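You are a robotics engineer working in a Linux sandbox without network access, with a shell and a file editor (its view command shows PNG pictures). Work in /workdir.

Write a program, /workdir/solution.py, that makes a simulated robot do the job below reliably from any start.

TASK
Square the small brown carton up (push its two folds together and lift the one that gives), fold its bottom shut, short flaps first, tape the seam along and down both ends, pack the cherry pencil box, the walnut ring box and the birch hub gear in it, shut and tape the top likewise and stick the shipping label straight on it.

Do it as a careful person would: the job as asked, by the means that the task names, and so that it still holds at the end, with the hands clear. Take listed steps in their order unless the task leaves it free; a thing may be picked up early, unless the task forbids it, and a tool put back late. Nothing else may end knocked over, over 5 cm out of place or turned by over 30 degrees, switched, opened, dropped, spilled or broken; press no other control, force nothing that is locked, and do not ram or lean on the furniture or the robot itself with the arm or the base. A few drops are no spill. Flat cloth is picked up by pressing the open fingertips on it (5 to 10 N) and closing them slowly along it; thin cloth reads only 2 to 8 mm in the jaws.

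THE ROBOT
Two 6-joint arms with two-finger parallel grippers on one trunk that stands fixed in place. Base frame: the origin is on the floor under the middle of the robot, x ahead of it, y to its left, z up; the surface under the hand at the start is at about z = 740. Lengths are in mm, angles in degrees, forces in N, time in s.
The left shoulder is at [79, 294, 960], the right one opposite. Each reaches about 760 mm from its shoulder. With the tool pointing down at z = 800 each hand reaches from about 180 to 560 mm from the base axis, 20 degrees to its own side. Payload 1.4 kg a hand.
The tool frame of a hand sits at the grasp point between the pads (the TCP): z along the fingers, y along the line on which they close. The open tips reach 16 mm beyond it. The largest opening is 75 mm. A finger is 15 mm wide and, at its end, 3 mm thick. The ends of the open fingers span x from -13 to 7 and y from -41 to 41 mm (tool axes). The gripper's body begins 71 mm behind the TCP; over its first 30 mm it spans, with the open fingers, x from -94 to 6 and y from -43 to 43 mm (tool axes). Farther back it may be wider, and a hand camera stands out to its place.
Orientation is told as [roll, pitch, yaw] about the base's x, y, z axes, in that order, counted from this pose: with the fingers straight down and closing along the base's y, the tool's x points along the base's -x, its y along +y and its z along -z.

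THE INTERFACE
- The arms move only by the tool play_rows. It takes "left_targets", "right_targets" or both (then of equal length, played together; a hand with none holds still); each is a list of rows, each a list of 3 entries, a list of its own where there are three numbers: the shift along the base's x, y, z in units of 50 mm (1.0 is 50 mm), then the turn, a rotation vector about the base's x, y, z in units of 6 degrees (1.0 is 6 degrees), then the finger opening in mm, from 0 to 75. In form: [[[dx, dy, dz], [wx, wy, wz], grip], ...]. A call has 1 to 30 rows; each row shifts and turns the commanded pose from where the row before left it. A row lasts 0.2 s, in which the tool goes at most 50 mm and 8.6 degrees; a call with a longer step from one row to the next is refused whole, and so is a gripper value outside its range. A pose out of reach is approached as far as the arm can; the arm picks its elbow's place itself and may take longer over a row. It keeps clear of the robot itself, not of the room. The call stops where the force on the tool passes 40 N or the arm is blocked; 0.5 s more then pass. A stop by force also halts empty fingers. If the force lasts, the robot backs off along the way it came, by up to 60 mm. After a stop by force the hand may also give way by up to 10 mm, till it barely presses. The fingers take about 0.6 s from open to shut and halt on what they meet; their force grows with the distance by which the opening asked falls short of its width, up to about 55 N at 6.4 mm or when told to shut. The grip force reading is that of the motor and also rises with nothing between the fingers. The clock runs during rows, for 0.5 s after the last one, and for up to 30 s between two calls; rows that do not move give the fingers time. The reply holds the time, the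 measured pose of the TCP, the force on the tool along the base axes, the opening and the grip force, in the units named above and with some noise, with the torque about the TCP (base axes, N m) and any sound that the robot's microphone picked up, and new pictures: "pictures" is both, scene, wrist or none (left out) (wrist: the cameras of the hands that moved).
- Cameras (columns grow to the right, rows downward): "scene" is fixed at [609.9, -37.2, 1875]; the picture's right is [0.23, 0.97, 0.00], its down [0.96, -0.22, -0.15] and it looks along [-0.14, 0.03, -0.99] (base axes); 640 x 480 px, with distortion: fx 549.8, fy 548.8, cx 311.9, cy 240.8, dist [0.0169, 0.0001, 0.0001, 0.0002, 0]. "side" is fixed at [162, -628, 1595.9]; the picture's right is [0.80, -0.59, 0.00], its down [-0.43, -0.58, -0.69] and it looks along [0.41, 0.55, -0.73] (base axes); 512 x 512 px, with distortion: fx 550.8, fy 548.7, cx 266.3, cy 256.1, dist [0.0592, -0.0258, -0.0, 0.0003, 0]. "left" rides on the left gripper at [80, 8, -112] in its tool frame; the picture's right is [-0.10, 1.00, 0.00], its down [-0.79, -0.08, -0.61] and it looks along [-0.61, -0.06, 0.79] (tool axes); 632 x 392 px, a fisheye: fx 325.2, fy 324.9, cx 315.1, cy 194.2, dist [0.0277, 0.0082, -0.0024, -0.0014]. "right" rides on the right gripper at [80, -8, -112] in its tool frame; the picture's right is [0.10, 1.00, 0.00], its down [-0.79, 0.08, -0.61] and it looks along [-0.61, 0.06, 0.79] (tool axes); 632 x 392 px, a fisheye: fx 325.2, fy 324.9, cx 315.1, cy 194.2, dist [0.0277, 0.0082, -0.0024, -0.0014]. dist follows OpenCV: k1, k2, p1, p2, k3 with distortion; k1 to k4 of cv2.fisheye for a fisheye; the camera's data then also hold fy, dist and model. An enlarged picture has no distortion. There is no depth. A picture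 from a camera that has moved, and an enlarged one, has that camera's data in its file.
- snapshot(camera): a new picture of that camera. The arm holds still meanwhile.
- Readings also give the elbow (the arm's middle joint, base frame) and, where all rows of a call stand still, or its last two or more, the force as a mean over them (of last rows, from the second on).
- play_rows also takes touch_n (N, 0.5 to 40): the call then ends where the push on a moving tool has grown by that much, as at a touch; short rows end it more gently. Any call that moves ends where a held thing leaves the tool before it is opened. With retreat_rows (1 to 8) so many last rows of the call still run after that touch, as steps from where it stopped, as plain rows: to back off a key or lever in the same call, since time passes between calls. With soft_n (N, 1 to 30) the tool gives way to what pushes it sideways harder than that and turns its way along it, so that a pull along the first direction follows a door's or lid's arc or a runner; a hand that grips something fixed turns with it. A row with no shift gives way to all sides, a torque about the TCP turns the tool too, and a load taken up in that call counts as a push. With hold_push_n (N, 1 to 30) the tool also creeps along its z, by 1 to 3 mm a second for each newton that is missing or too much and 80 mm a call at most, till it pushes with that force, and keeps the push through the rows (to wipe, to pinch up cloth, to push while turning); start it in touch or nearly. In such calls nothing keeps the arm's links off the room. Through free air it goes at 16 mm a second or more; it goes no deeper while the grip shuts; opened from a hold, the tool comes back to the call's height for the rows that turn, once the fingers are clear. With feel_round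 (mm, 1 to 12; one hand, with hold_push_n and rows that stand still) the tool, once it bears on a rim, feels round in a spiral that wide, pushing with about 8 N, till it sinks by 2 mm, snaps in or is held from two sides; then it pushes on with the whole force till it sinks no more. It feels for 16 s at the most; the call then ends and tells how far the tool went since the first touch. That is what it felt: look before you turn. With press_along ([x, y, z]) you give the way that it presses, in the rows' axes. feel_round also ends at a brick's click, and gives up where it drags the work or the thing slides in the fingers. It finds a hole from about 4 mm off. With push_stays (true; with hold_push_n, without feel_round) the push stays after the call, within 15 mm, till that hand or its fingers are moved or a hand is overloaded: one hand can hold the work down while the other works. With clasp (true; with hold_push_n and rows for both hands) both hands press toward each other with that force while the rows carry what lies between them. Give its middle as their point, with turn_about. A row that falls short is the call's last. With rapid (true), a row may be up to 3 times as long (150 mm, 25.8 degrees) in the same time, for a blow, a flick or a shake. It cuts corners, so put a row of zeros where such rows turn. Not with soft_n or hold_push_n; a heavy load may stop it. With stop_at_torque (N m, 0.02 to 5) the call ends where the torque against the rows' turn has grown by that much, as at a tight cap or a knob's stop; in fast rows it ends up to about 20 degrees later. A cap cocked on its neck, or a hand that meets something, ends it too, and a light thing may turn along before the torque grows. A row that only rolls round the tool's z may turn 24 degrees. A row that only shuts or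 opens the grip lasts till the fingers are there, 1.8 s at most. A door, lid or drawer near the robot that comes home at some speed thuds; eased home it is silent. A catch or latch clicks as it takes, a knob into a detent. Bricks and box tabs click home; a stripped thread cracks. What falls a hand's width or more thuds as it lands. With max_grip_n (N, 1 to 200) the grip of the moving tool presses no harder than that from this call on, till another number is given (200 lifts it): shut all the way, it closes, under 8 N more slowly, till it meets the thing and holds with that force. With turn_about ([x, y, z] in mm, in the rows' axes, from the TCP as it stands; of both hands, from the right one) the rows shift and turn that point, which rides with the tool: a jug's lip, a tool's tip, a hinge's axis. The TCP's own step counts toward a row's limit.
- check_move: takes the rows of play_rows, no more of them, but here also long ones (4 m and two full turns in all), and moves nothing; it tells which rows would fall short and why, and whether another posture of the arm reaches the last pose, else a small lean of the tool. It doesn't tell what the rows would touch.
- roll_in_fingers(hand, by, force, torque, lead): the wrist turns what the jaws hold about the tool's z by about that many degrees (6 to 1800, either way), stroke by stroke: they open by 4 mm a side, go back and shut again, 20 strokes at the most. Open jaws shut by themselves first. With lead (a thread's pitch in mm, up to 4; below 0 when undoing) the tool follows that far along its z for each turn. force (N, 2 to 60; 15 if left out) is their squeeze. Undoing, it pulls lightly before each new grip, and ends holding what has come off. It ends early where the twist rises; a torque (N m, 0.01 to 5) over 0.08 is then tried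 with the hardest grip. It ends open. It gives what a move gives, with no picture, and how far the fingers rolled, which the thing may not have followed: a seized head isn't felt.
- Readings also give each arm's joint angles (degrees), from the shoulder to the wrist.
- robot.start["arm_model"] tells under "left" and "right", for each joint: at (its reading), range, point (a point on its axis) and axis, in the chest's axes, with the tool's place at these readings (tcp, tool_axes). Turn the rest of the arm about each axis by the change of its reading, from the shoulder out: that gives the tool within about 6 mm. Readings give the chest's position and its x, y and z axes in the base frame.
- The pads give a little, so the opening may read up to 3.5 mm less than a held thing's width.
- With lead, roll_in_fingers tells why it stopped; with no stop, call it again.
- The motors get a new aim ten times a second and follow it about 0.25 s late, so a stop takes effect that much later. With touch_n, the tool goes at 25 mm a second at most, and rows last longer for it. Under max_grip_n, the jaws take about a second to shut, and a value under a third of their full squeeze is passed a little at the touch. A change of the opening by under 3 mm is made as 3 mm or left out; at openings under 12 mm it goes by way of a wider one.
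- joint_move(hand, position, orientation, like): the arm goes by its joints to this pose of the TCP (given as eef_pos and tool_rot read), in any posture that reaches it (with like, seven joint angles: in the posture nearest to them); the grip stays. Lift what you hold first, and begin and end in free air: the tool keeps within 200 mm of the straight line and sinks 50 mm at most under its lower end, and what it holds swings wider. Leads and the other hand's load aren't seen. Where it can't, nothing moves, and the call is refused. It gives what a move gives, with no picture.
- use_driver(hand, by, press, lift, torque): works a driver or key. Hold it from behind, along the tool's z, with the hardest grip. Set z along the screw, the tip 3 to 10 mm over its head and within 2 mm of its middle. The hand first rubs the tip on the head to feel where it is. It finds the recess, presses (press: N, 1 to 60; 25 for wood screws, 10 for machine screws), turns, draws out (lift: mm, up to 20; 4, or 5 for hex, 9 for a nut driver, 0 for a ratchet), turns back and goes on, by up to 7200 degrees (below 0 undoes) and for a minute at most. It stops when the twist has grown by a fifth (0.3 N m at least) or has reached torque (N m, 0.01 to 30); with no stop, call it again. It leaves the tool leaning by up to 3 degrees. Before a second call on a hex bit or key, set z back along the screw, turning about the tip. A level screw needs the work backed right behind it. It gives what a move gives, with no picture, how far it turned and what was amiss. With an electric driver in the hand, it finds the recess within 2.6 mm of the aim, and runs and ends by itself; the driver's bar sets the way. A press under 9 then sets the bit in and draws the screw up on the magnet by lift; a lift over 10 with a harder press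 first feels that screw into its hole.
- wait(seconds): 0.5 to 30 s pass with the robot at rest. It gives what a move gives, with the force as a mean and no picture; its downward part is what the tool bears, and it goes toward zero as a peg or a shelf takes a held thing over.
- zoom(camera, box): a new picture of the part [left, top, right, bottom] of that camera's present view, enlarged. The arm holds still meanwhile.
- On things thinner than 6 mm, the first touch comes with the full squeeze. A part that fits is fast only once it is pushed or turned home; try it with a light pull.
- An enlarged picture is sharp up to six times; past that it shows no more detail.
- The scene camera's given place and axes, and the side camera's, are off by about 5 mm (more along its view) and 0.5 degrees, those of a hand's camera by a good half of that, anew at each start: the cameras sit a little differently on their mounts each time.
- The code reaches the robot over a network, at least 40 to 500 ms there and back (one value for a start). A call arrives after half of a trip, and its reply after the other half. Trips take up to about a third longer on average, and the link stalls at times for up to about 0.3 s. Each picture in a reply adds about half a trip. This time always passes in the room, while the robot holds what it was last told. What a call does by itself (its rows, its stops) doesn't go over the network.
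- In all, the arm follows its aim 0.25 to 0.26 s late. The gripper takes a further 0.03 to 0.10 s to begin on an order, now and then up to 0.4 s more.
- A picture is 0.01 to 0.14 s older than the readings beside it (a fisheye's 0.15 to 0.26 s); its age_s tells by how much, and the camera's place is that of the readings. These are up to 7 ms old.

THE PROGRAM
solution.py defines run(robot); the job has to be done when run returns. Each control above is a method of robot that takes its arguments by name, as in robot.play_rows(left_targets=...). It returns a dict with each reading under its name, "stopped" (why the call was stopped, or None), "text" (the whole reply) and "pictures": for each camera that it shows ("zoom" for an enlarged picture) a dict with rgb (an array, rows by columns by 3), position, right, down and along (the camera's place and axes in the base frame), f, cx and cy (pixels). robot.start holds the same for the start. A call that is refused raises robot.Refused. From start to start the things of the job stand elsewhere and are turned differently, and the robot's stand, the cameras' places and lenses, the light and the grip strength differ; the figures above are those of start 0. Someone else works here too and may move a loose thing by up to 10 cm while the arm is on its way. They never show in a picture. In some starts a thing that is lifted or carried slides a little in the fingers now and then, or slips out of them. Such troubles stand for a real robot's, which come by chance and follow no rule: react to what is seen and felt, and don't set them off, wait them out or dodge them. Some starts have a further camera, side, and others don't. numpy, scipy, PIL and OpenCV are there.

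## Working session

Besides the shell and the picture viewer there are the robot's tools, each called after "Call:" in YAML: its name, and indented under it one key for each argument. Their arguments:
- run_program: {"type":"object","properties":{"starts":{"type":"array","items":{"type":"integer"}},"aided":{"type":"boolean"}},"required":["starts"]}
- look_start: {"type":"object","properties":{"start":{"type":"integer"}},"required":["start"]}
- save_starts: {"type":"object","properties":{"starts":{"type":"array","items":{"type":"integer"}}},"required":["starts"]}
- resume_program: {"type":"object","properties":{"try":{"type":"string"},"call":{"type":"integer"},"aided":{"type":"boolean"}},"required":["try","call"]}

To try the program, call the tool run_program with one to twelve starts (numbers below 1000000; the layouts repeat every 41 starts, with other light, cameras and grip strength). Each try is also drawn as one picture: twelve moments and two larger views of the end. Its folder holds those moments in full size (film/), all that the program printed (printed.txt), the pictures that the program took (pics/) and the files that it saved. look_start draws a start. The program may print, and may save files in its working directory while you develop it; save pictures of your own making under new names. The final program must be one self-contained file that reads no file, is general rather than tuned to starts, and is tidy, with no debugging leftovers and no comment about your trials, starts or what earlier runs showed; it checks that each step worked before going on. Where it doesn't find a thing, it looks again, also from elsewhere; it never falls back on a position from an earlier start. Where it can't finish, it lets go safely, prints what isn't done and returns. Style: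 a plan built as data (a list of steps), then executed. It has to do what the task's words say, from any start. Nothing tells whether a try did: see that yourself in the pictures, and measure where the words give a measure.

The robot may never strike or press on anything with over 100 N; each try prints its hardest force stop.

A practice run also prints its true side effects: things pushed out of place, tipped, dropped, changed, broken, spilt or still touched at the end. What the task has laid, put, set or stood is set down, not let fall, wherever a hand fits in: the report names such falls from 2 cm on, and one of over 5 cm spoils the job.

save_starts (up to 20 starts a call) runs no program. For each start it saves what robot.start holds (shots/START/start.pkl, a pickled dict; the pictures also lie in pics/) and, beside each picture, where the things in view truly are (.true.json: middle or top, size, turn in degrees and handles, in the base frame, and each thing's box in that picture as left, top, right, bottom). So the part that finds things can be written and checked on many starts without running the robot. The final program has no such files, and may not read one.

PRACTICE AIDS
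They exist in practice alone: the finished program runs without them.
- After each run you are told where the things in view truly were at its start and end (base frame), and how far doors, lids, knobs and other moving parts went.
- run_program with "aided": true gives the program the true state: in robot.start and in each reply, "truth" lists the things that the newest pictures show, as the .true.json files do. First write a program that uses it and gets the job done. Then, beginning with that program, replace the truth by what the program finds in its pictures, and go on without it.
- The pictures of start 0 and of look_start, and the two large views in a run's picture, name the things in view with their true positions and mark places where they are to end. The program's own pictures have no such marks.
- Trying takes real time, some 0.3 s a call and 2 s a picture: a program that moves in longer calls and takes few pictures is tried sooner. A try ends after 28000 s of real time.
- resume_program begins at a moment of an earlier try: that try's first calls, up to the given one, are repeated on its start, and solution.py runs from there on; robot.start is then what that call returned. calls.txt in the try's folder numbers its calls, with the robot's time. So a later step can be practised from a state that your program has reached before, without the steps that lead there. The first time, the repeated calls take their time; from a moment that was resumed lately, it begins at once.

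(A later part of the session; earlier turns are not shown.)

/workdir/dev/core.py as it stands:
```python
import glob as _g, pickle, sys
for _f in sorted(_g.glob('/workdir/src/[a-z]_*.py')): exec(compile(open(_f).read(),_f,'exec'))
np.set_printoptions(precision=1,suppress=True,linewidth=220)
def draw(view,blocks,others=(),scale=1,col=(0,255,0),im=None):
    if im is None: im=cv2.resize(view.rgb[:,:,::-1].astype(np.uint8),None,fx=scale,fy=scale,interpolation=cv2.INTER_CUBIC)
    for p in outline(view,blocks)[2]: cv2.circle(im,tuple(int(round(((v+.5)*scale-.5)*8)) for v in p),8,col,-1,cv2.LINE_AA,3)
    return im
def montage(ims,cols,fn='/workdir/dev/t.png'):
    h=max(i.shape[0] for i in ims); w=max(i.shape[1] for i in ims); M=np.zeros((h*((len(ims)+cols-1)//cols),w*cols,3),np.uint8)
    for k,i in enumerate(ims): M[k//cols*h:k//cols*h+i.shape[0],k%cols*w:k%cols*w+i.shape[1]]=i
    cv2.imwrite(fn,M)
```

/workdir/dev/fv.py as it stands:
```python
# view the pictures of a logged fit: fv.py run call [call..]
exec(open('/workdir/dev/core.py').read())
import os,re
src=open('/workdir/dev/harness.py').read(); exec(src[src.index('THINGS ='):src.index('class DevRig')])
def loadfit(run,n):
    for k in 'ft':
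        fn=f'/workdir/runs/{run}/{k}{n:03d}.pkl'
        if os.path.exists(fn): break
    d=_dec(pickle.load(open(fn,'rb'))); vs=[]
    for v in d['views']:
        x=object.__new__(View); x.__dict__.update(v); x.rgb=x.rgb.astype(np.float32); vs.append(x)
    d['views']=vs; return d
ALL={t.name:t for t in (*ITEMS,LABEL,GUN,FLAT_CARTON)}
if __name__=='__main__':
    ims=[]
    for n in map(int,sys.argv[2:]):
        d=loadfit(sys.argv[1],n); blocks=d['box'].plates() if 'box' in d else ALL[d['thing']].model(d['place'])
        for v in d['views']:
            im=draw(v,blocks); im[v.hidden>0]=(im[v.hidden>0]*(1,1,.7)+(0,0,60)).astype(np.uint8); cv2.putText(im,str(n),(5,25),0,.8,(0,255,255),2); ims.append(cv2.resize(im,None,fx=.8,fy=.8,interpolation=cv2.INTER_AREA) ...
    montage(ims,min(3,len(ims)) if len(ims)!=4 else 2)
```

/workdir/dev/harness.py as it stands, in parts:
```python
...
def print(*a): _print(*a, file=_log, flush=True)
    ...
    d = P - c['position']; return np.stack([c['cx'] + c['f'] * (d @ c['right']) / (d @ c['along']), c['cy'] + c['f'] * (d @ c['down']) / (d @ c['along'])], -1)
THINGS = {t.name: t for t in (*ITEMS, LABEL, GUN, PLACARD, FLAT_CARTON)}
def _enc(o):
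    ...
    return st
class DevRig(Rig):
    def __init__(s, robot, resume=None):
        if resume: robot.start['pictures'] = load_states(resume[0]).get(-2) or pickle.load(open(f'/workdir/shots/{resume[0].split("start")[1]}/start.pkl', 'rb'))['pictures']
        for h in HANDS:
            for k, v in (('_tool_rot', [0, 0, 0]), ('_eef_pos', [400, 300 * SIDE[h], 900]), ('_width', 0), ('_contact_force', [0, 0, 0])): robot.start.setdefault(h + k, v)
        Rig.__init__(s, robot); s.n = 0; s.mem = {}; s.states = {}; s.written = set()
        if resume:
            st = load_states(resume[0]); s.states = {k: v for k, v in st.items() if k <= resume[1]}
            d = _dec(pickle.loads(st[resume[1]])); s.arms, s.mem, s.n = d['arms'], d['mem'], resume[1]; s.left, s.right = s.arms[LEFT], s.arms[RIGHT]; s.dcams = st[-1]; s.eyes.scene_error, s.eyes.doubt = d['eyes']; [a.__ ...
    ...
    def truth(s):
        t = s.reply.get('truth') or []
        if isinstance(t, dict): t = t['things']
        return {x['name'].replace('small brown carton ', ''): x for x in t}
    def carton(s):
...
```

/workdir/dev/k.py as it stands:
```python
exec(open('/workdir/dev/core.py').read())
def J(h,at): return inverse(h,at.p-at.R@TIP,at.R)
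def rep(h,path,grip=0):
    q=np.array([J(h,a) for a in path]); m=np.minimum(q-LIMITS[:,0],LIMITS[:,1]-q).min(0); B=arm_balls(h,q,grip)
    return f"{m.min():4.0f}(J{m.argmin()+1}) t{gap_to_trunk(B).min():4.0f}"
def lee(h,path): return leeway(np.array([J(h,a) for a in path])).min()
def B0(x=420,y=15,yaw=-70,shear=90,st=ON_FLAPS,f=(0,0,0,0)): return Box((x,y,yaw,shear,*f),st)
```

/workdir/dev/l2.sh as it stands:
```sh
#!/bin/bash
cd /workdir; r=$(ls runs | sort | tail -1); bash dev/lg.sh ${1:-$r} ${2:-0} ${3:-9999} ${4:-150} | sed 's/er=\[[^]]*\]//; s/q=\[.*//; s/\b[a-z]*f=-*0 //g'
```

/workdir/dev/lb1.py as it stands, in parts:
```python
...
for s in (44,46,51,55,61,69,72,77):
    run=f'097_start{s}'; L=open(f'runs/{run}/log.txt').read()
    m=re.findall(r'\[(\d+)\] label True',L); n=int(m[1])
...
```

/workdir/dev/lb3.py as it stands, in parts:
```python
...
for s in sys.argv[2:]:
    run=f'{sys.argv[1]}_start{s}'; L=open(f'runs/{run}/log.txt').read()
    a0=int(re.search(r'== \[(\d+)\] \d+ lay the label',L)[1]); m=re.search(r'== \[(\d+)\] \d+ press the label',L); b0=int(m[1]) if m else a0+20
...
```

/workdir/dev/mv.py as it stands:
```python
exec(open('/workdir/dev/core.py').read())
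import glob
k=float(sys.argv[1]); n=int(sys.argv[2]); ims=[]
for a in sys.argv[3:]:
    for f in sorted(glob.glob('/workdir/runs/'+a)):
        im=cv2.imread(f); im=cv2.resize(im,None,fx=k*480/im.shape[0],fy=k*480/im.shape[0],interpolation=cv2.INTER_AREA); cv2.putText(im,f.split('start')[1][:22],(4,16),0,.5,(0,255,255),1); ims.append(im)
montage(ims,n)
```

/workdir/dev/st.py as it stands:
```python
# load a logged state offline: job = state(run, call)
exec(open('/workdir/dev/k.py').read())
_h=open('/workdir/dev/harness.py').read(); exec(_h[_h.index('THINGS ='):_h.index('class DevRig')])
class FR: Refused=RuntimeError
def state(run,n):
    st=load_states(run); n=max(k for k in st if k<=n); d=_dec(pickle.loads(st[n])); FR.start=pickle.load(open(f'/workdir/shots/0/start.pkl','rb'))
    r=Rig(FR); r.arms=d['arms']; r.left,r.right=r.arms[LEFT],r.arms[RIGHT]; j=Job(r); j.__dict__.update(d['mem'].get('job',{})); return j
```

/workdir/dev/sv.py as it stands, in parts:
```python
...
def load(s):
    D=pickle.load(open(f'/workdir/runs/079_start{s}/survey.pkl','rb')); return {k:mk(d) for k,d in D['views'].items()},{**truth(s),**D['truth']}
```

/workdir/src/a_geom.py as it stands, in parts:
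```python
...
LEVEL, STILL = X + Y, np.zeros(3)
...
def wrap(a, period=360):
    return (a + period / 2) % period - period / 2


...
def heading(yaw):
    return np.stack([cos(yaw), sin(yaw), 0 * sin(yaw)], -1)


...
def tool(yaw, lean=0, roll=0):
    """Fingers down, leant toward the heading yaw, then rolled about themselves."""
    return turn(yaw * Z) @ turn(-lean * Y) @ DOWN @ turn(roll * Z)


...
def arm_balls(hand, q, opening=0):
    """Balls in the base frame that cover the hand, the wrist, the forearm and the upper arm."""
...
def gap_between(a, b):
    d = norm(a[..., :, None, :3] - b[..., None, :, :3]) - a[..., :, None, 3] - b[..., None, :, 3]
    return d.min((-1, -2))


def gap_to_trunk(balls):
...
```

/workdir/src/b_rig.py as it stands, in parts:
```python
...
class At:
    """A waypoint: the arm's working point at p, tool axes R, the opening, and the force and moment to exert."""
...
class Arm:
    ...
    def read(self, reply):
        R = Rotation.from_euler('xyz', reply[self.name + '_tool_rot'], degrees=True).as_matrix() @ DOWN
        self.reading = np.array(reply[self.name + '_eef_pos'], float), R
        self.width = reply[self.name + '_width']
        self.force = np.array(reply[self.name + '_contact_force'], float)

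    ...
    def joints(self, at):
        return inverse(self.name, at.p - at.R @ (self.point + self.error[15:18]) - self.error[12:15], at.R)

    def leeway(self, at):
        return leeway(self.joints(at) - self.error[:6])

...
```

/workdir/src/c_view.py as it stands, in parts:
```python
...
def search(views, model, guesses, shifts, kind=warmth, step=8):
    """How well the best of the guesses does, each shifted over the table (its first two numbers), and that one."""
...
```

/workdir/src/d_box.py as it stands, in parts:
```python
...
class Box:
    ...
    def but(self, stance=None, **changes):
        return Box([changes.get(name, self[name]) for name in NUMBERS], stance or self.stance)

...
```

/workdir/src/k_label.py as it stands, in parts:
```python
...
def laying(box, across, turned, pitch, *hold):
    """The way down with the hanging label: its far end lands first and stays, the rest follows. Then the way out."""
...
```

```bash
cd /workdir; cat > dev/lb4.py <<'E'
exec(open('/workdir/dev/st.py').read())
import re
def forearm_gap(a,b): return np.minimum(gap_between(a[...,:33,:],b[...,33:,:]),gap_between(a[...,30:,:],b))
j=state('097_start61',702); box0=j.box
for spot in ((432,-55,-39),(402,-75,-44)):
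  box=box0.but(x=spot[0],y=spot[1],yaw=spot[2])
  for se in [(ac,0,p,sw,sd) for ac in (-35,35) for sw in (20,30,40,50) for sd in (-1,1) for p in (30,44)]:
    path=laying(box,*se); qr=np.array([j.right.joints(a) for a in path]); 
    if leeway(qr).min()<0: continue
    br=arm_balls(RIGHT,qr[5:],10)
    out=[]
    for along in (20,):
      for bear in range(-140,41,20):
        for lean in (15,30,45,55):
          for roll in range(-180,180,30):
            at=At(box.at(0,se[0]+15,1.5)+along*heading(box.yaw+se[1]),tool(bear,lean,roll),0,STILL)
            q=j.left.joints(at); lw=leeway(q)
            if lw<8: continue
            bl=arm_balls(LEFT,q,0); g=gap_between(bl,br).min(); fg=forearm_gap(np.broadcast_to(bl,br.shape),br).min()
            out.append((int(min(g-15,fg-50,lw-8,gap_to_trunk(bl)-15)),bear,lean,roll,int(lw),int(g),int(fg)))
    print(spot,se,'rlee',int(leeway(qr).min()),int(gap_to_trunk(arm_balls(RIGHT,qr,10)).min()),sorted(out)[-2:])
E
python3 dev/lb4.py
```

```text
(432, -55, -39) (-35, 0, 30, 20, -1) rlee 26 56 [(-1, -80, 45, -30, 58, 30, 48), (0, -100, 55, 30, 34, 42, 49)]
(432, -55, -39) (-35, 0, 44, 20, -1) rlee 40 63 [(-25, -100, 55, -120, 36, 0, 24), (-24, -100, 55, -150, 29, 25, 25)]
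(432, -55, -39) (-35, 0, 30, 30, -1) rlee 27 50 [(6, -100, 55, 0, 38, 55, 56), (9, -100, 55, 30, 34, 43, 59)]
(432, -55, -39) (-35, 0, 44, 30, -1) rlee 40 60 [(2, -100, 45, -150, 32, 50, 52), (9, -100, 55, -150, 29, 44, 59)]
(432, -55, -39) (-35, 0, 30, 40, -1) rlee 30 50 [(30, -100, 55, 0, 38, 55, 87), (30, -80, 55, -30, 51, 47, 80)]
(432, -55, -39) (-35, 0, 44, 40, -1) rlee 36 57 [(29, -100, 55, -90, 37, 46, 89), (29, -100, 55, -60, 37, 60, 86)]
(432, -55, -39) (-35, 0, 30, 50, -1) rlee 25 44 [(35, -80, 30, 0, 45, 50, 88), (40, -100, 45, 0, 48, 55, 111)]
(432, -55, -39) (-35, 0, 44, 50, -1) rlee 26 55 [(33, -100, 45, -30, 41, 56, 102), (37, -100, 45, 0, 48, 52, 98)]
(432, -55, -39) (35, 0, 30, 20, -1) rlee 26 69 [(-23, -80, 55, -30, 45, 26, 26), (-22, -80, 45, -30, 53, 27, 27)]
(432, -55, -39) (35, 0, 44, 20, -1) rlee 38 68 [(-53, -80, 30, 60, 16, -3, -3), (-53, -40, 30, -30, 57, -24, -3)]
(432, -55, -39) (35, 0, 30, 30, -1) rlee 28 65 [(-18, -80, 55, -60, 44, 11, 31), (-17, -80, 45, -120, 45, 16, 32)]
(432, -55, -39) (35, 0, 44, 30, -1) rlee 42 65 [(-27, -100, 55, -150, 34, 22, 22), (-24, -100, 55, -180, 11, 25, 25)]
(432, -55, -39) (35, 0, 30, 40, -1) rlee 33 63 [(7, -80, 45, -150, 15, 43, 61), (10, -80, 55, -60, 44, 27, 60)]
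(432, -55, -39) (35, 0, 44, 40, -1) rlee 45 62 [(9, -100, 55, -120, 34, 28, 59), (11, -100, 55, -150, 34, 56, 61)]
(432, -55, -39) (35, 0, 30, 50, -1) rlee 38 58 [(32, -80, 55, -30, 45, 47, 89), (34, -80, 45, -30, 53, 49, 84)]
(432, -55, -39) (35, 0, 44, 50, -1) rlee 43 60 [(30, -100, 45, -150, 38, 55, 95), (31, -80, 55, -60, 44, 46, 87)]
(402, -75, -44) (-35, 0, 30, 20, -1) rlee 26 46 [(-5, -100, 55, 0, 40, 44, 44), (-3, -80, 45, -120, 32, 16, 46)]
(402, -75, -44) (-35, 0, 44, 20, -1) rlee 36 62 [(-23, -100, 55, -150, 23, 26, 26), (-22, -100, 55, -120, 38, -7, 27)]
(402, -75, -44) (-35, 0, 30, 30, -1) rlee 24 35 [(13, -80, 45, -30, 60, 35, 63), (15, -100, 55, 30, 40, 38, 65)]
(402, -75, -44) (-35, 0, 44, 30, -1) rlee 37 54 [(1, -120, 55, -150, 18, 51, 51), (4, -100, 55, -150, 23, 39, 54)]
(402, -75, -44) (-35, 0, 30, 40, -1) rlee 25 26 [(32, -100, 55, -30, 40, 56, 82), (32, -100, 55, 0, 40, 52, 86)]
(402, -75, -44) (-35, 0, 44, 40, -1) rlee 34 40 [(24, -100, 55, -30, 40, 53, 74), (30, -100, 55, -60, 39, 57, 80)]
(402, -75, -44) (-35, 0, 30, 50, -1) rlee 22 23 [(39, -100, 45, -60, 47, 60, 112), (41, -100, 45, -30, 49, 56, 111)]
(402, -75, -44) (-35, 0, 44, 50, -1) rlee 23 30 [(39, -100, 45, -60, 47, 58, 106), (39, -100, 45, -30, 49, 54, 99)]
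(402, -75, -44) (35, 0, 30, 20, -1) rlee 26 66 [(-26, -80, 45, -120, 41, 16, 23), (-23, -80, 55, -120, 37, -3, 26)]
(402, -75, -44) (35, 0, 44, 20, -1) rlee 33 67 [(-49, -80, 45, -30, 55, 0, 0), (-46, -60, 30, -90, 51, -2, 3)]
(402, -75, -44) (35, 0, 30, 30, -1) rlee 25 61 [(-10, -80, 45, 0, 57, 39, 39), (-10, -60, 30, -120, 21, 32, 39)]
(402, -75, -44) (35, 0, 44, 30, -1) rlee 38 63 [(-29, -120, 55, 150, 9, 20, 20), (-29, -100, 55, -150, 35, 20, 20)]
(402, -75, -44) (35, 0, 30, 40, -1) rlee 28 59 [(4, -80, 55, -30, 48, 44, 54), (5, -100, 55, 30, 28, 38, 55)]
(402, -75, -44) (35, 0, 44, 40, -1) rlee 40 60 [(2, -100, 55, -120, 35, 19, 52), (5, -100, 55, -150, 35, 51, 55)]
(402, -75, -44) (35, 0, 30, 50, -1) rlee 33 48 [(30, -80, 30, -120, 43, 45, 82), (30, -80, 45, -30, 55, 47, 80)]
(402, -75, -44) (35, 0, 44, 50, -1) rlee 39 58 [(28, -100, 55, -30, 36, 54, 81), (29, -100, 45, -150, 37, 52, 89)]
```

```bash
cd /workdir; cat src/j_pack.py; bash dev/l2.sh 097_start58 500 620 230 | cut -c1-230
```

```text
# ----------------------------------------------------------------------------- packing

def across(hand, thing, lean, x=0, tilt=0):
    """A hold across a thing, the fingers leaning along it, and tilted if need be."""
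    return Hold(hand, thing, (x + 7 * sin(lean), 0, GRIP_HEIGHT[thing] + 7 * abs(sin(lean)) + 24 * abs(sin(tilt))),
                turn(tilt * X) @ aim(tan(lean) * X - Z, -X), worth=25 - 1.2 * abs(tilt))


def all_holds(hand, thing):
    holds = [across(hand, thing, lean, x, tilt) for lean in (0, 20, 35, 48, -15) for x in (0, -40, 40) if abs(x) < thing.span / 3
             for tilt in ((0,) if thing is GEAR else (0, -19, 19))]
    by_hub = [Hold(hand, GEAR, (4, 0, 20), turn(a * Z) @ tool(0, lean), 25, 3) for a in (0, 15) for lean in (-15, 46, 49, 52)]
    return holds + by_hub * (thing is GEAR)


GRIP_HEIGHT = {PENCIL_BOX: 13, RING_BOX: 17, GEAR: 1}
PACKING = {GEAR: (across(LEFT, GEAR, 35), (77, 28), 14),                # the hold, the fingertips' place in the carton, their tilt
           RING_BOX: (across(LEFT, RING_BOX, 16, 20), (39, 30), 16),
           PENCIL_BOX: (across(LEFT, PENCIL_BOX, 35, 42), (72, -28), -12)}
FLOOR = TABLE + 2.5 * BOARD


def in_the_way(job):
    """Where the carton and the hands at it will sweep over the table, as long as it is still to be formed."""
    if job.box.stance == UPRIGHT:
        return []
    return [*(lying(*place, (390, 270, 60)) for place in np.linspace(job.box.numbers[:3], job.opening_place, 6)[1:]),
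            lying(*job.opening_place, (530, 140, 60)), lying(*job.spot, WORK_YAW, (300, 230, 60)),
            lying(*FORMING[:2], FORMING[2] + 10, (430, 250, 60)), lying(*TURNING, (330, 220, 60))]


def lies_ready(job, thing, place):
    """Whether the thing is out of the carton's way there, and the left hand can take it for packing."""
    box = job.box if job.box.stance == UPRIGHT else Box((*(TURNING + 15 * Y), 90, 0, 0, 0, 0), UPRIGHT)
    blocks = job.things(thing) + job.walls() + box.plates()
    return all(block.gap(thing.cover(place)) > 8 for block in in_the_way(job)) and any(
        PACKING[thing][0].ease(job, place + (0, 0, a), blocks) > 3 for a in range(0, 360, thing.period))


def lay_ready(job, thing):
    """Moves a thing, if need be from one hand to the other, to where it lies ready."""
    holds = {hand: all_holds(hand, thing) for hand in HANDS}
    for _ in range(3):
        blocks, start = job.blocks(thing), job.places[thing]
        if lies_ready(job, thing, start):
            return
        hand = LEFT if easiest(job, holds[LEFT]) else RIGHT
        job.park(OTHER[hand])
        hold = pick(job, *holds[hand])
        places = [vec(x, y, a) for x in range(240, 660, 20) for y in range(-100, 480, 20) for a in range(-90, 91, 30)]
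        for place in sorted(places, key=lambda p: norm((p - (420, 330, 0)) * (1, 1, 0.3))):
            balls = thing.cover(place)
            if (job.margin(balls[:, :3]).min() > 55 and hold.ease(job, place, blocks) > 0 and min(block.gap(balls) for block in blocks) > 35
                    and (hand == RIGHT or lies_ready(job, thing, place))):
                break
        else:
            place = start
        put(job, hold, place)
    raise Fault(f'there is no good place for the {thing.name}')


def make_room(job):
    for thing in sorted(ITEMS, key=lambda item: -job.places[item][1]):
        lay_ready(job, thing)
    job.park(*HANDS)


def pack(job, thing):
    """Sets a thing down in the carton; the hand leans so that it and its camera pass between the flaps."""
    hold, place, tilt = PACKING[thing]

    def inside(up):
        box = job.box
        height = FLOOR + hold.tip[2] * cos(tilt) + thing.width / 2 * abs(sin(tilt)) + up
        return At(box.at(*place) * LEVEL + height * Z, turn(tilt * box.u) @ hold.at((0, 0, box.yaw)).R, None, STILL)

    lay_ready(job, thing)
    pick(job, hold)
    job.go(left=inside(195))
    check_hold(job, hold)
    job.find_box(LEFT, shear=2)
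    job.move(15, left=inside(150))
    for up in (110, 55):
        job.rig.settle(LEFT)
        job.move(8, left=inside(up)); job.rig.show(f'in {up}', [LEFT]); job.rig.seen()
    job.move(6, left=inside(1)); job.rig.show('down', [LEFT]); job.rig.seen(); job.rig.dlook('side', job.box.at(), 330, 'in')
    job.rig.rest()
    if job.left.now.p[2] > inside(14).p[2]:
        raise Fault(f'the {thing.name} does not reach the bottom of the carton')
    release(job, hold, 10)
    job.packed.append(thing)
    job.move(10, left=inside(185)); job.rig.seen()
[500] in 55 t=834.4
 l p=[450.3 -59.6 811.8] e=[0.4 -1.4 -2]  F=[0.1 -0.9 1.3] w=54.0 
 C [495.0, 24.0, 792.0] yaw -84.0 tilt 90 bbf=90 fbf=90 lbf=90 rbf=90 btf=1 ftf=1 rtf=-2 bw=92 lw=88 rw=88
[502] down t=837.2
 l p=[455.1 -63.7 763.2] e=[5.1 -5.6 3.5]  F=[-0.4 0.2 4] w=54.0 
 C [496.0, 17.0, 792.0] yaw -84.0 tilt 90 bbf=90 fbf=90 lbf=90 rbf=90 btf=1 ftf=1 rtf=-2 bw=92 lw=88 rw=88
 C [496.0, 18.0, 792.0] yaw -83.0 tilt 90 bbf=90 fbf=90 rbf=90 btf=1 ftf=1 ltf=-1 rtf=-1 bw=92 lw=88 rw=88
== [509] 16 pack the ring box t=None
[513] ring box True [520.1 425.4 0] d=[0.1 5.4 0] cnt=[[40, 40], [60, 49]] |s|=2.0 true [527.0, 424.0, 760.0] 0.0
[521] ring box True [520.6 424.1 1.8] d=[0.5 -1.3 1.8] cnt=[[38, 38], [78, 60]] |s|=1.7 true [527.0, 424.0, 760.0] 0.0
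[526] grip t=872.3
 l p=[544.4 425.2 759.8] e=[2 0.5 0.9]  F=[3.8 1.5 0.1] w=51.1 
[531] fit True [416.8 4.7 -83.1 91.5 -1.8 -0.7 0.8 1.1] d=[2.1 -11.1 1.3 -0.2] cnt=[[114, 89], [66, 42]] |s|=1.1 err [-3.6 -2.2 1.5] -0.1
 C [496.0, 18.0, 792.0] yaw -83.0 tilt 90 bbf=90 fbf=90 rbf=90 btf=1 ltf=-1 rtf=-1 bw=92 lw=88 rw=88
[539] in 110 t=892.2
 l p=[451.5 -32.1 884.5] e=[0.3 -1.7 1.6]  F=[-0.2 -0.2 0.7] w=50.7 
 C [496.0, 18.0, 792.0] yaw -83.0 tilt 90 bbf=90 fbf=90 rbf=90 btf=1 ltf=-1 rtf=-1 bw=92 lw=88 rw=88
[544] in 55 t=898.4
 l p=[451.9 -31.8 826.5] e=[0.7 -1.4 -1.3]  F=[1.2 0.2 1.7] w=50.7 
 C [496.0, 18.0, 792.0] yaw -83.0 tilt 90 bbf=90 fbf=90 lbf=90 rbf=90 btf=1 ltf=-1 rtf=-1 bw=92 rw=88
[546] down t=901.3
 l p=[457.6 -39.7 802.6] e=[6.4 -9.2 28.8]  F=[-4.7 1.5 13] w=50.7 
 C [504.0, 10.0, 792.0] yaw -85.0 tilt 90 bbf=90 fbf=90 lbf=90 rbf=90 btf=1 rtf=-1 bw=92 lw=88 rw=88
Could not pack the ring box: the ring box does not reach the bottom of the carton.
[564] fit True [494.9 13.6 -59.5 92.1 -1.6 -1.3 1.3 -0.9] d=[78.1 8.9 23.6 0.6] cnt=[[246, 177]] |s|=1.4 err [-4.6 0.7 1.5] 0.5
 C [564.0, 54.0, 792.0] yaw -60.0 tilt 90 lbf=90 btf=1 ftf=-1 ltf=-1 rtf=-1 bw=92 lw=88 rw=88
[568] ring box True [525.5 431.7 1.7] d=[4.9 7.6 -0.1] cnt=[[30, 30], [60, 52]] |s|=2.0 true [532.0, 430.0, 760.0] 2.0
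[576] ring box True [525.8 430.7 2.7] d=[0.3 -1 1] cnt=[[39, 39], [78, 74]] |s|=1.4 true [532.0, 430.0, 760.0] 2.0
[581] grip t=957.4
 l p=[547.3 431.4 757.7] e=[-0.4 -0.4 -1.3]  F=[0.5 0.4 0.4] w=51.1 
Could not pack the ring box: the left arm cannot reach there.
[594] fit True [494.9 13.6 -59.6 92.1 -1.5 -1.4 1.8 -1.1] d=[0 0 -0 -0] cnt=[[246, 184]] |s|=0.3 err [-4.6 0.7 1.5] 0.4
 C [564.0, 54.0, 792.0] yaw -60.0 tilt 90 lbf=90 btf=1 ftf=-1 ltf=-1 rtf=-1 bw=92 lw=88 rw=88
[598] ring box True [523 441.4 93.3] d=[-2.8 10.6 0.7] cnt=[[0, 0], [56, 56]] |s|=1.1 true [528.0, 438.0, 760.0] 3.0
[608] ring box True [523.2 440.2 93.1] d=[0.2 -1.2 -0.2] cnt=[[7, 7], [76, 76]] |s|=1.0 true [528.0, 438.0, 760.0] 3.0
[613] grip t=1008.3
 l p=[523.2 444.6 761] e=[0.2 0.4 0]  F=[7.1 -0.3 -0.5] w=51.1 
```

```bash
cd /workdir; ls runs/097_start58/v*_in.png; python3 dev/mv.py 0.9 3 '097_start58/v*_in.png' '097_start44/v*_in.png'; python3 dev/fv.py 097_start58 531 564; cp dev/t.png dev/t2.png;  python3 dev/mv.py 0.9 3 '097_start58/v*_in.png' '097_start44/v*_in.png'; for s in 44 46 51 55 61 69 72 77 58; do echo $s; grep -A1 "\] down t=" runs/097_start$s/log.txt | grep " l p=" | cut -c1-130; done
```

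```text
runs/097_start58/v504_in.png
runs/097_start58/v548_in.png
44
    l p=[454.4 -55.1 760] e=[1.6 -1.8 0.2] er=[-0.1 -0.2 -0.2] F=[-0.2 0.1 1.7] w=53.9 q=[ 40  44  99   2  76 -43]
    l p=[451.4 -23.6 781.3] e=[0.9 -1.8 7.4] er=[-0.1 0 0] F=[-1.5 -0.3 6] w=51.0 q=[ 44  46  87  25  92 -41]
    l p=[400 -63.5 769.7] e=[2 -0.8 -0.4] er=[-0 -0.2 -0.1] F=[-0.7 0.2 1.3] w=47.3 q=[ 39  47  87  25  59 -34]
46
    l p=[456.7 -66.7 762.3] e=[0.6 -2.7 2.6] er=[0 -0.2 -0.1] F=[-0.7 -0.4 3.6] w=53.8 q=[ 41  47  92   7  72 -49]
    l p=[457.3 -44.1 772.1] e=[-1.3 -2 -1.8] er=[-0.4 0.6 -0.3] F=[0.1 -0.5 1.3] w=50.9 q=[ 45  50  79  28  90 -46]
    l p=[402.9 -89.3 775.8] e=[-0.8 -2 5.7] er=[-1 0.6 -0.9] F=[-0.4 0.4 2.9] w=47.3 q=[ 42  56  71  36  57 -40]
51
    l p=[457.5 -57.4 761.5] e=[1 0.8 1.7] er=[0.2 -0.2 0] F=[-0.1 -1.9 1.9] w=54.0 q=[ 39  46  95   6  73 -47]
    l p=[455.1 -25.9 779.9] e=[-0.7 -0.8 6.1] er=[0.1 0.1 -0] F=[-1 -0.1 6] w=51.0 q=[ 42  47  84  27  90 -45]
    l p=[400.8 -64 772.8] e=[0.3 -0.3 2.6] er=[0.2 0.1 0.1] F=[0.6 0.6 3.8] w=47.1 q=[ 38  50  82  30  57 -38]
55
    l p=[462.1 -58.6 761.3] e=[-0.7 -0.9 1.6] er=[0.1 0.1 -0] F=[0.4 -0.3 5] w=54.0 q=[ 39  48  91   7  73 -47]
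    l p=[462.6 -28.7 781.3] e=[-0.4 -1.4 7.5] er=[0.3 0.3 -0] F=[-0.7 -0.3 6.2] w=51.0 q=[ 42  50  79  29  91 -44]
    l p=[410.4 -66.8 772.2] e=[1.3 -0.1 2] er=[-0.1 -0.1 -0.3] F=[0.3 0.3 2.3] w=47.2 q=[ 38  53  78  31  58 -36]
61
    l p=[468.6 -54.6 761.6] e=[1.9 2.3 1.8] er=[0.1 -0 0.4] F=[0.6 -0.5 2.6] w=53.8 q=[ 38  50  89   7  73 -47]
    l p=[465.7 -17.3 776.9] e=[-0.9 1.5 3] er=[-0 -0 0.1] F=[0.6 -1.3 1.8] w=51.0 q=[ 40  50  79  28  90 -47]
    l p=[412.9 -57.9 773.9] e=[0.9 -0.9 3.8] er=[-0 -0.1 0.2] F=[0.2 -0.1 2] w=47.2 q=[ 36  54  76  33  57 -40]
69
    l p=[469 -61.2 760.5] e=[0.6 -2.7 0.7] er=[-0.1 -0.1 -0.1] F=[-0.1 -0.3 1.8] w=53.9 q=[ 39  49  90   8  73 -48]
    l p=[469.6 -25.8 775] e=[1.1 -0.8 1.1] er=[0.1 0.1 -0] F=[0.1 -0.2 1.8] w=51.1 q=[ 42  50  79  28  89 -48]
    l p=[411.9 -59.6 770.4] e=[-0 0.4 0.3] er=[-0 -0.2 -0.2] F=[0.6 -0.9 0.8] w=47.2 q=[ 37  53  76  34  57 -41]
72
    l p=[447.3 -52.3 759.6] e=[-1.5 0.8 -0.2] er=[0.3 0.3 0] F=[-0.7 -0.1 1.9] w=53.9 q=[ 40  47  92   5  76 -42]
    l p=[442.7 -19.1 775.1] e=[-2.1 -0.3 1.2] er=[-0.1 -0 0.1] F=[0.2 -1 2.1] w=51.2 q=[ 43  49  80  29  93 -40]
    l p=[394.1 -61.3 772.2] e=[0.8 -0.4 2.1] er=[-0.2 -0.3 -0.1] F=[-0.2 0.3 1.6] w=47.3 q=[ 38  50  82  27  59 -32]
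77
    l p=[458.1 -64.2 762] e=[-0.3 -3.1 2.2] er=[-0.3 0.1 -0.3] F=[0.7 -0.2 2.2] w=53.8 q=[ 39  47  93   7  72 -49]
    l p=[458.5 -27.2 773.3] e=[-0.5 -0.8 -0.6] er=[0.1 0.1 -0] F=[0.3 -0.2 1.2] w=51.0 q=[ 43  48  83  27  90 -47]
    l p=[401.5 -63 769.7] e=[0.1 -1.2 -0.5] er=[0.1 0.2 -0] F=[1.2 0.5 1.8] w=47.3 q=[ 38  51  80  33  57 -41]
58
    l p=[455.1 -63.7 763.2] e=[5.1 -5.6 3.5] er=[-0.7 -0.8 0.1] F=[-0.4 0.2 4] w=54.0 q=[ 41  46  96   4  75 -44]
    l p=[457.6 -39.7 802.6] e=[6.4 -9.2 28.8] er=[-1.3 -1 0.2] F=[-4.7 1.5 13] w=50.7 q=[ 44  49  82  27  92 -42]
```

View /workdir/dev/t.png

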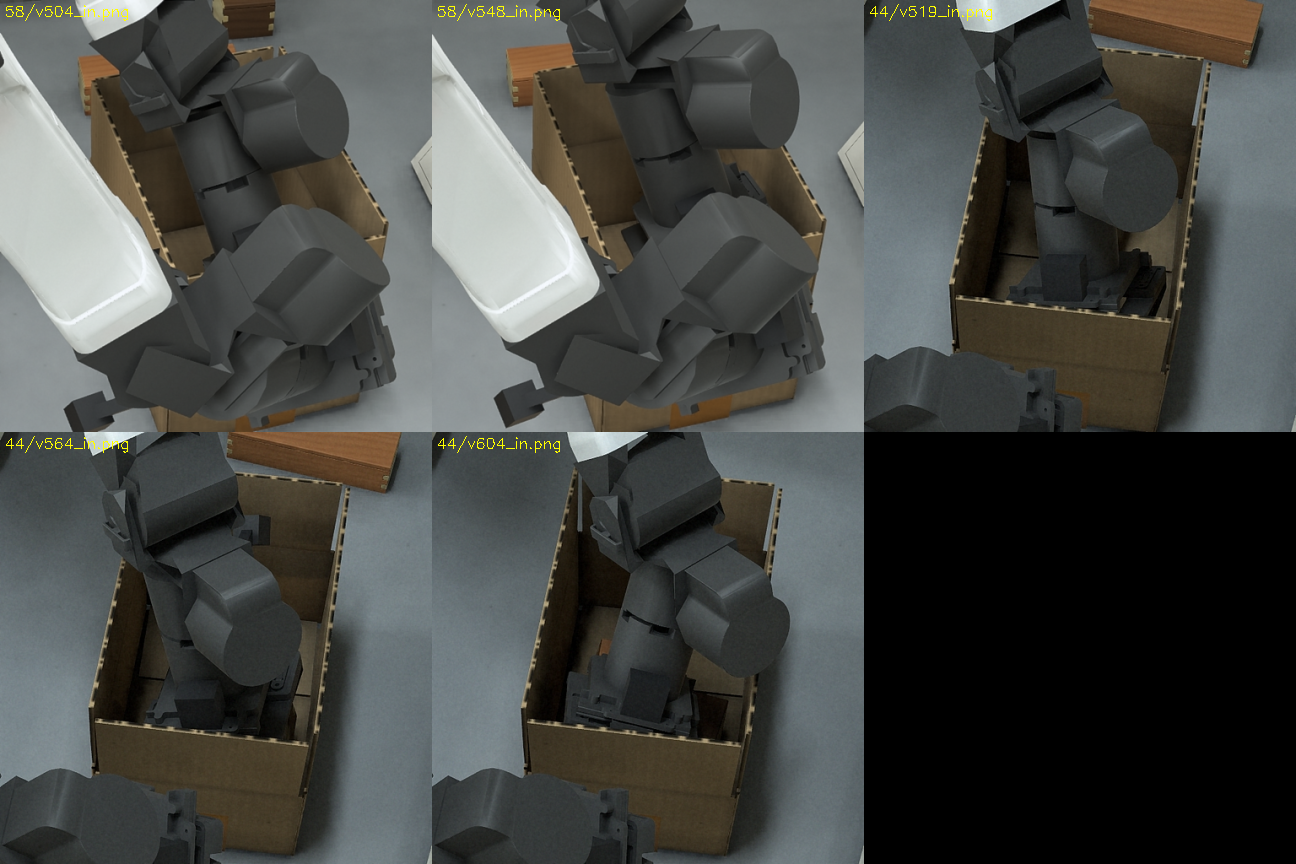

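View /workdir/dev/t2.png

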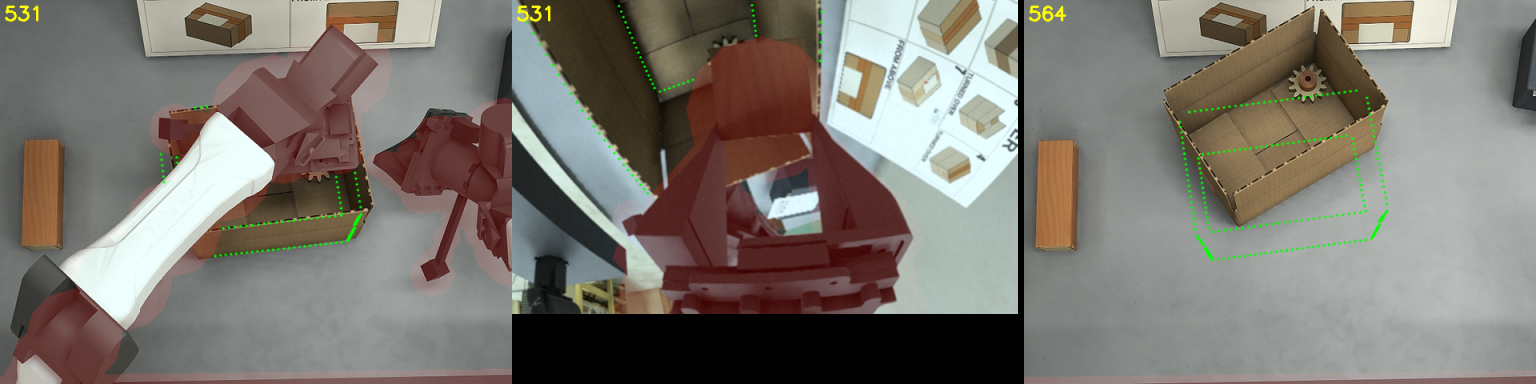

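```bash
cd /workdir; cat > dev/pk1.py <<'E'
exec(open('/workdir/dev/core.py').read())
import glob,re
src=open('/workdir/dev/harness.py').read(); exec(src[src.index('THINGS ='):src.index('class DevRig')])
for s in (44,46,51,55,61,69,72,77,58):
    run=f'097_start{s}'; L=open(f'runs/{run}/log.txt').read()
    a=int(re.search(r'== \[(\d+)\] 15 ',L)[1]); m=re.search(r'== \[(\d+)\] 18 ',L); b=int(m[1])+10 if m else 600
    for f in sorted(glob.glob(f'runs/{run}/[ft][0-9]*.pkl')+glob.glob(f'runs/{run}/v*_in.pkl'),key=lambda f:int(re.search(r'/\w(\d+)[^/]*$',f)[1])):
        n=int(re.search(r'/\w(\d+)[^/]*$',f)[1])
        if not a<n<b: continue
        T=pickle.load(open(f,'rb'))['truth']
        if T is None: continue
        if not isinstance(T,dict) or 'things' in T: T={x['name'].replace('small brown carton ',''):x for x in (T['things'] if isinstance(T,dict) else T)}
        c=T.get('small brown carton')
        if not c: continue
        u,w=heading(c['yaw']),heading(c['yaw']+90); mid=np.array(c['centre'])-76.5*w
        o=''
        for k,x in T.items():
            if any(t in k for t in ('gear','ring box','pencil')) and 'centre' in x:
                d=np.array(x['centre'])-mid
                if abs(d@u)<130 and abs(d@w)<90 and x['centre'][2]<830: o+=f" {k.split()[1][:4]} u={d@u:.0f} w={d@w:.0f} z={x['centre'][2]-740:.0f} tilt={x.get('tilt')} yaw={wrap(x['yaw']-c['yaw'],90):.0f} |"
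        if o: print(s,n,o)
E
python3 dev/pk1.py | awk '{k=$1; for(i=3;i<=NF;i++) k=k" "$i; if(k!=p) print; p=k}'
```

```text
44 519  hub u=75 w=29 z=28 tilt=15 yaw=-1 |
44 528  hub u=74 w=32 z=21 tilt=0 yaw=-1 |
44 564  ring u=26 w=34 z=43 tilt=17 yaw=0 | hub u=75 w=33 z=21 tilt=1 yaw=0 |
44 573  ring u=21 w=33 z=31 tilt=19 yaw=-6 | hub u=76 w=34 z=21 tilt=0 yaw=0 |
44 604  penc u=33 w=-24 z=31 tilt=11 yaw=1 | ring u=21 w=33 z=31 tilt=19 yaw=-6 | hub u=76 w=34 z=21 tilt=0 yaw=0 |
44 614  penc u=33 w=-26 z=24 tilt=0 yaw=2 | ring u=19 w=33 z=26 tilt=4 yaw=-7 | hub u=76 w=34 z=21 tilt=0 yaw=0 |
46 489  hub u=71 w=26 z=28 tilt=15 yaw=-32 |
46 498  hub u=70 w=30 z=21 tilt=0 yaw=-30 |
46 529  ring u=11 w=26 z=33 tilt=16 yaw=0 | hub u=71 w=32 z=21 tilt=0 yaw=-31 |
46 538  ring u=9 w=26 z=24 tilt=0 yaw=1 | hub u=71 w=32 z=21 tilt=0 yaw=-31 |
46 572  penc u=30 w=-36 z=33 tilt=13 yaw=3 | ring u=10 w=28 z=24 tilt=0 yaw=0 | hub u=71 w=31 z=21 tilt=0 yaw=-32 |
46 582  penc u=29 w=-36 z=24 tilt=0 yaw=4 | ring u=10 w=29 z=24 tilt=0 yaw=0 | hub u=72 w=31 z=21 tilt=0 yaw=-32 |
51 474  hub u=65 w=31 z=29 tilt=14 yaw=29 |
51 483  hub u=64 w=33 z=21 tilt=0 yaw=29 |
51 514  ring u=17 w=31 z=44 tilt=17 yaw=1 | hub u=64 w=32 z=21 tilt=1 yaw=30 |
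51 523  ring u=8 w=30 z=31 tilt=18 yaw=-7 | hub u=64 w=33 z=21 tilt=0 yaw=30 |
51 556  penc u=27 w=-27 z=30 tilt=11 yaw=1 | ring u=8 w=30 z=31 tilt=18 yaw=-7 | hub u=64 w=33 z=21 tilt=0 yaw=30 |
51 566  penc u=27 w=-28 z=24 tilt=0 yaw=0 | ring u=8 w=30 z=31 tilt=18 yaw=-7 | hub u=64 w=33 z=21 tilt=0 yaw=30 |
55 451  hub u=65 w=28 z=27 tilt=14 yaw=-2 |
55 460  hub u=64 w=31 z=21 tilt=0 yaw=-2 |
55 492  ring u=20 w=30 z=43 tilt=16 yaw=0 | hub u=64 w=31 z=21 tilt=1 yaw=-2 |
55 501  ring u=13 w=30 z=32 tilt=21 yaw=-4 | hub u=65 w=31 z=21 tilt=0 yaw=-3 |
55 528  penc u=30 w=-27 z=29 tilt=11 yaw=-1 | ring u=13 w=30 z=32 tilt=21 yaw=-4 | hub u=65 w=31 z=21 tilt=0 yaw=-3 |
55 538  penc u=30 w=-28 z=24 tilt=0 yaw=-1 | ring u=12 w=29 z=31 tilt=20 yaw=-4 | hub u=65 w=31 z=21 tilt=0 yaw=-3 |
61 433  hub u=74 w=29 z=29 tilt=15 yaw=3 |
61 442  hub u=74 w=32 z=21 tilt=0 yaw=5 |
61 471  ring u=16 w=31 z=36 tilt=16 yaw=-1 | hub u=74 w=32 z=21 tilt=0 yaw=5 |
61 480  ring u=15 w=33 z=26 tilt=4 yaw=-5 | hub u=74 w=32 z=21 tilt=0 yaw=5 |
61 511  penc u=31 w=-26 z=34 tilt=11 yaw=0 | ring u=15 w=33 z=26 tilt=4 yaw=-5 | hub u=74 w=32 z=21 tilt=0 yaw=5 |
61 521  penc u=29 w=-28 z=24 tilt=0 yaw=0 | ring u=12 w=34 z=25 tilt=4 yaw=-6 | hub u=74 w=32 z=21 tilt=0 yaw=5 |
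69 465  hub u=76 w=28 z=28 tilt=15 yaw=31 |
69 474  hub u=75 w=33 z=21 tilt=0 yaw=32 |
69 502  ring u=21 w=33 z=39 tilt=16 yaw=1 | hub u=76 w=33 z=21 tilt=0 yaw=32 |
69 511  ring u=16 w=31 z=26 tilt=4 yaw=-2 | hub u=76 w=33 z=21 tilt=0 yaw=32 |
69 543  penc u=30 w=-29 z=31 tilt=11 yaw=2 | ring u=16 w=31 z=26 tilt=4 yaw=-2 | hub u=76 w=33 z=21 tilt=0 yaw=32 |
69 553  penc u=29 w=-30 z=24 tilt=0 yaw=2 | ring u=15 w=31 z=26 tilt=4 yaw=-2 | hub u=76 w=33 z=21 tilt=0 yaw=32 |
72 424  hub u=74 w=29 z=29 tilt=14 yaw=-2 |
72 433  hub u=73 w=31 z=21 tilt=0 yaw=-2 |
72 466  ring u=20 w=30 z=40 tilt=17 yaw=1 | hub u=73 w=31 z=21 tilt=0 yaw=-2 |
72 475  ring u=14 w=30 z=25 tilt=4 yaw=0 | hub u=73 w=31 z=21 tilt=0 yaw=-2 |
72 507  penc u=32 w=-25 z=29 tilt=11 yaw=1 | ring u=14 w=30 z=25 tilt=4 yaw=0 | hub u=73 w=31 z=21 tilt=0 yaw=-2 |
72 517  penc u=33 w=-27 z=24 tilt=0 yaw=1 | ring u=13 w=31 z=25 tilt=4 yaw=-1 | hub u=73 w=31 z=21 tilt=0 yaw=-2 |
77 413  hub u=76 w=26 z=28 tilt=14 yaw=29 |
77 422  hub u=77 w=29 z=21 tilt=0 yaw=29 |
77 452  ring u=23 w=28 z=37 tilt=17 yaw=0 | hub u=77 w=29 z=21 tilt=0 yaw=29 |
77 461  ring u=18 w=29 z=26 tilt=5 yaw=0 | hub u=76 w=29 z=21 tilt=0 yaw=29 |
77 492  penc u=27 w=-29 z=31 tilt=12 yaw=1 | ring u=16 w=30 z=26 tilt=4 yaw=-1 | hub u=76 w=29 z=21 tilt=0 yaw=29 |
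77 502  penc u=27 w=-30 z=24 tilt=0 yaw=1 | ring u=13 w=31 z=25 tilt=4 yaw=-1 | hub u=76 w=29 z=21 tilt=0 yaw=29 |
58 504  hub u=78 w=30 z=28 tilt=15 yaw=31 |
58 513  hub u=77 w=33 z=21 tilt=0 yaw=29 |
58 548  ring u=33 w=37 z=42 tilt=44 yaw=-12 | hub u=77 w=33 z=21 tilt=0 yaw=29 |
58 564  hub u=84 w=48 z=21 tilt=0 yaw=-45 |
```

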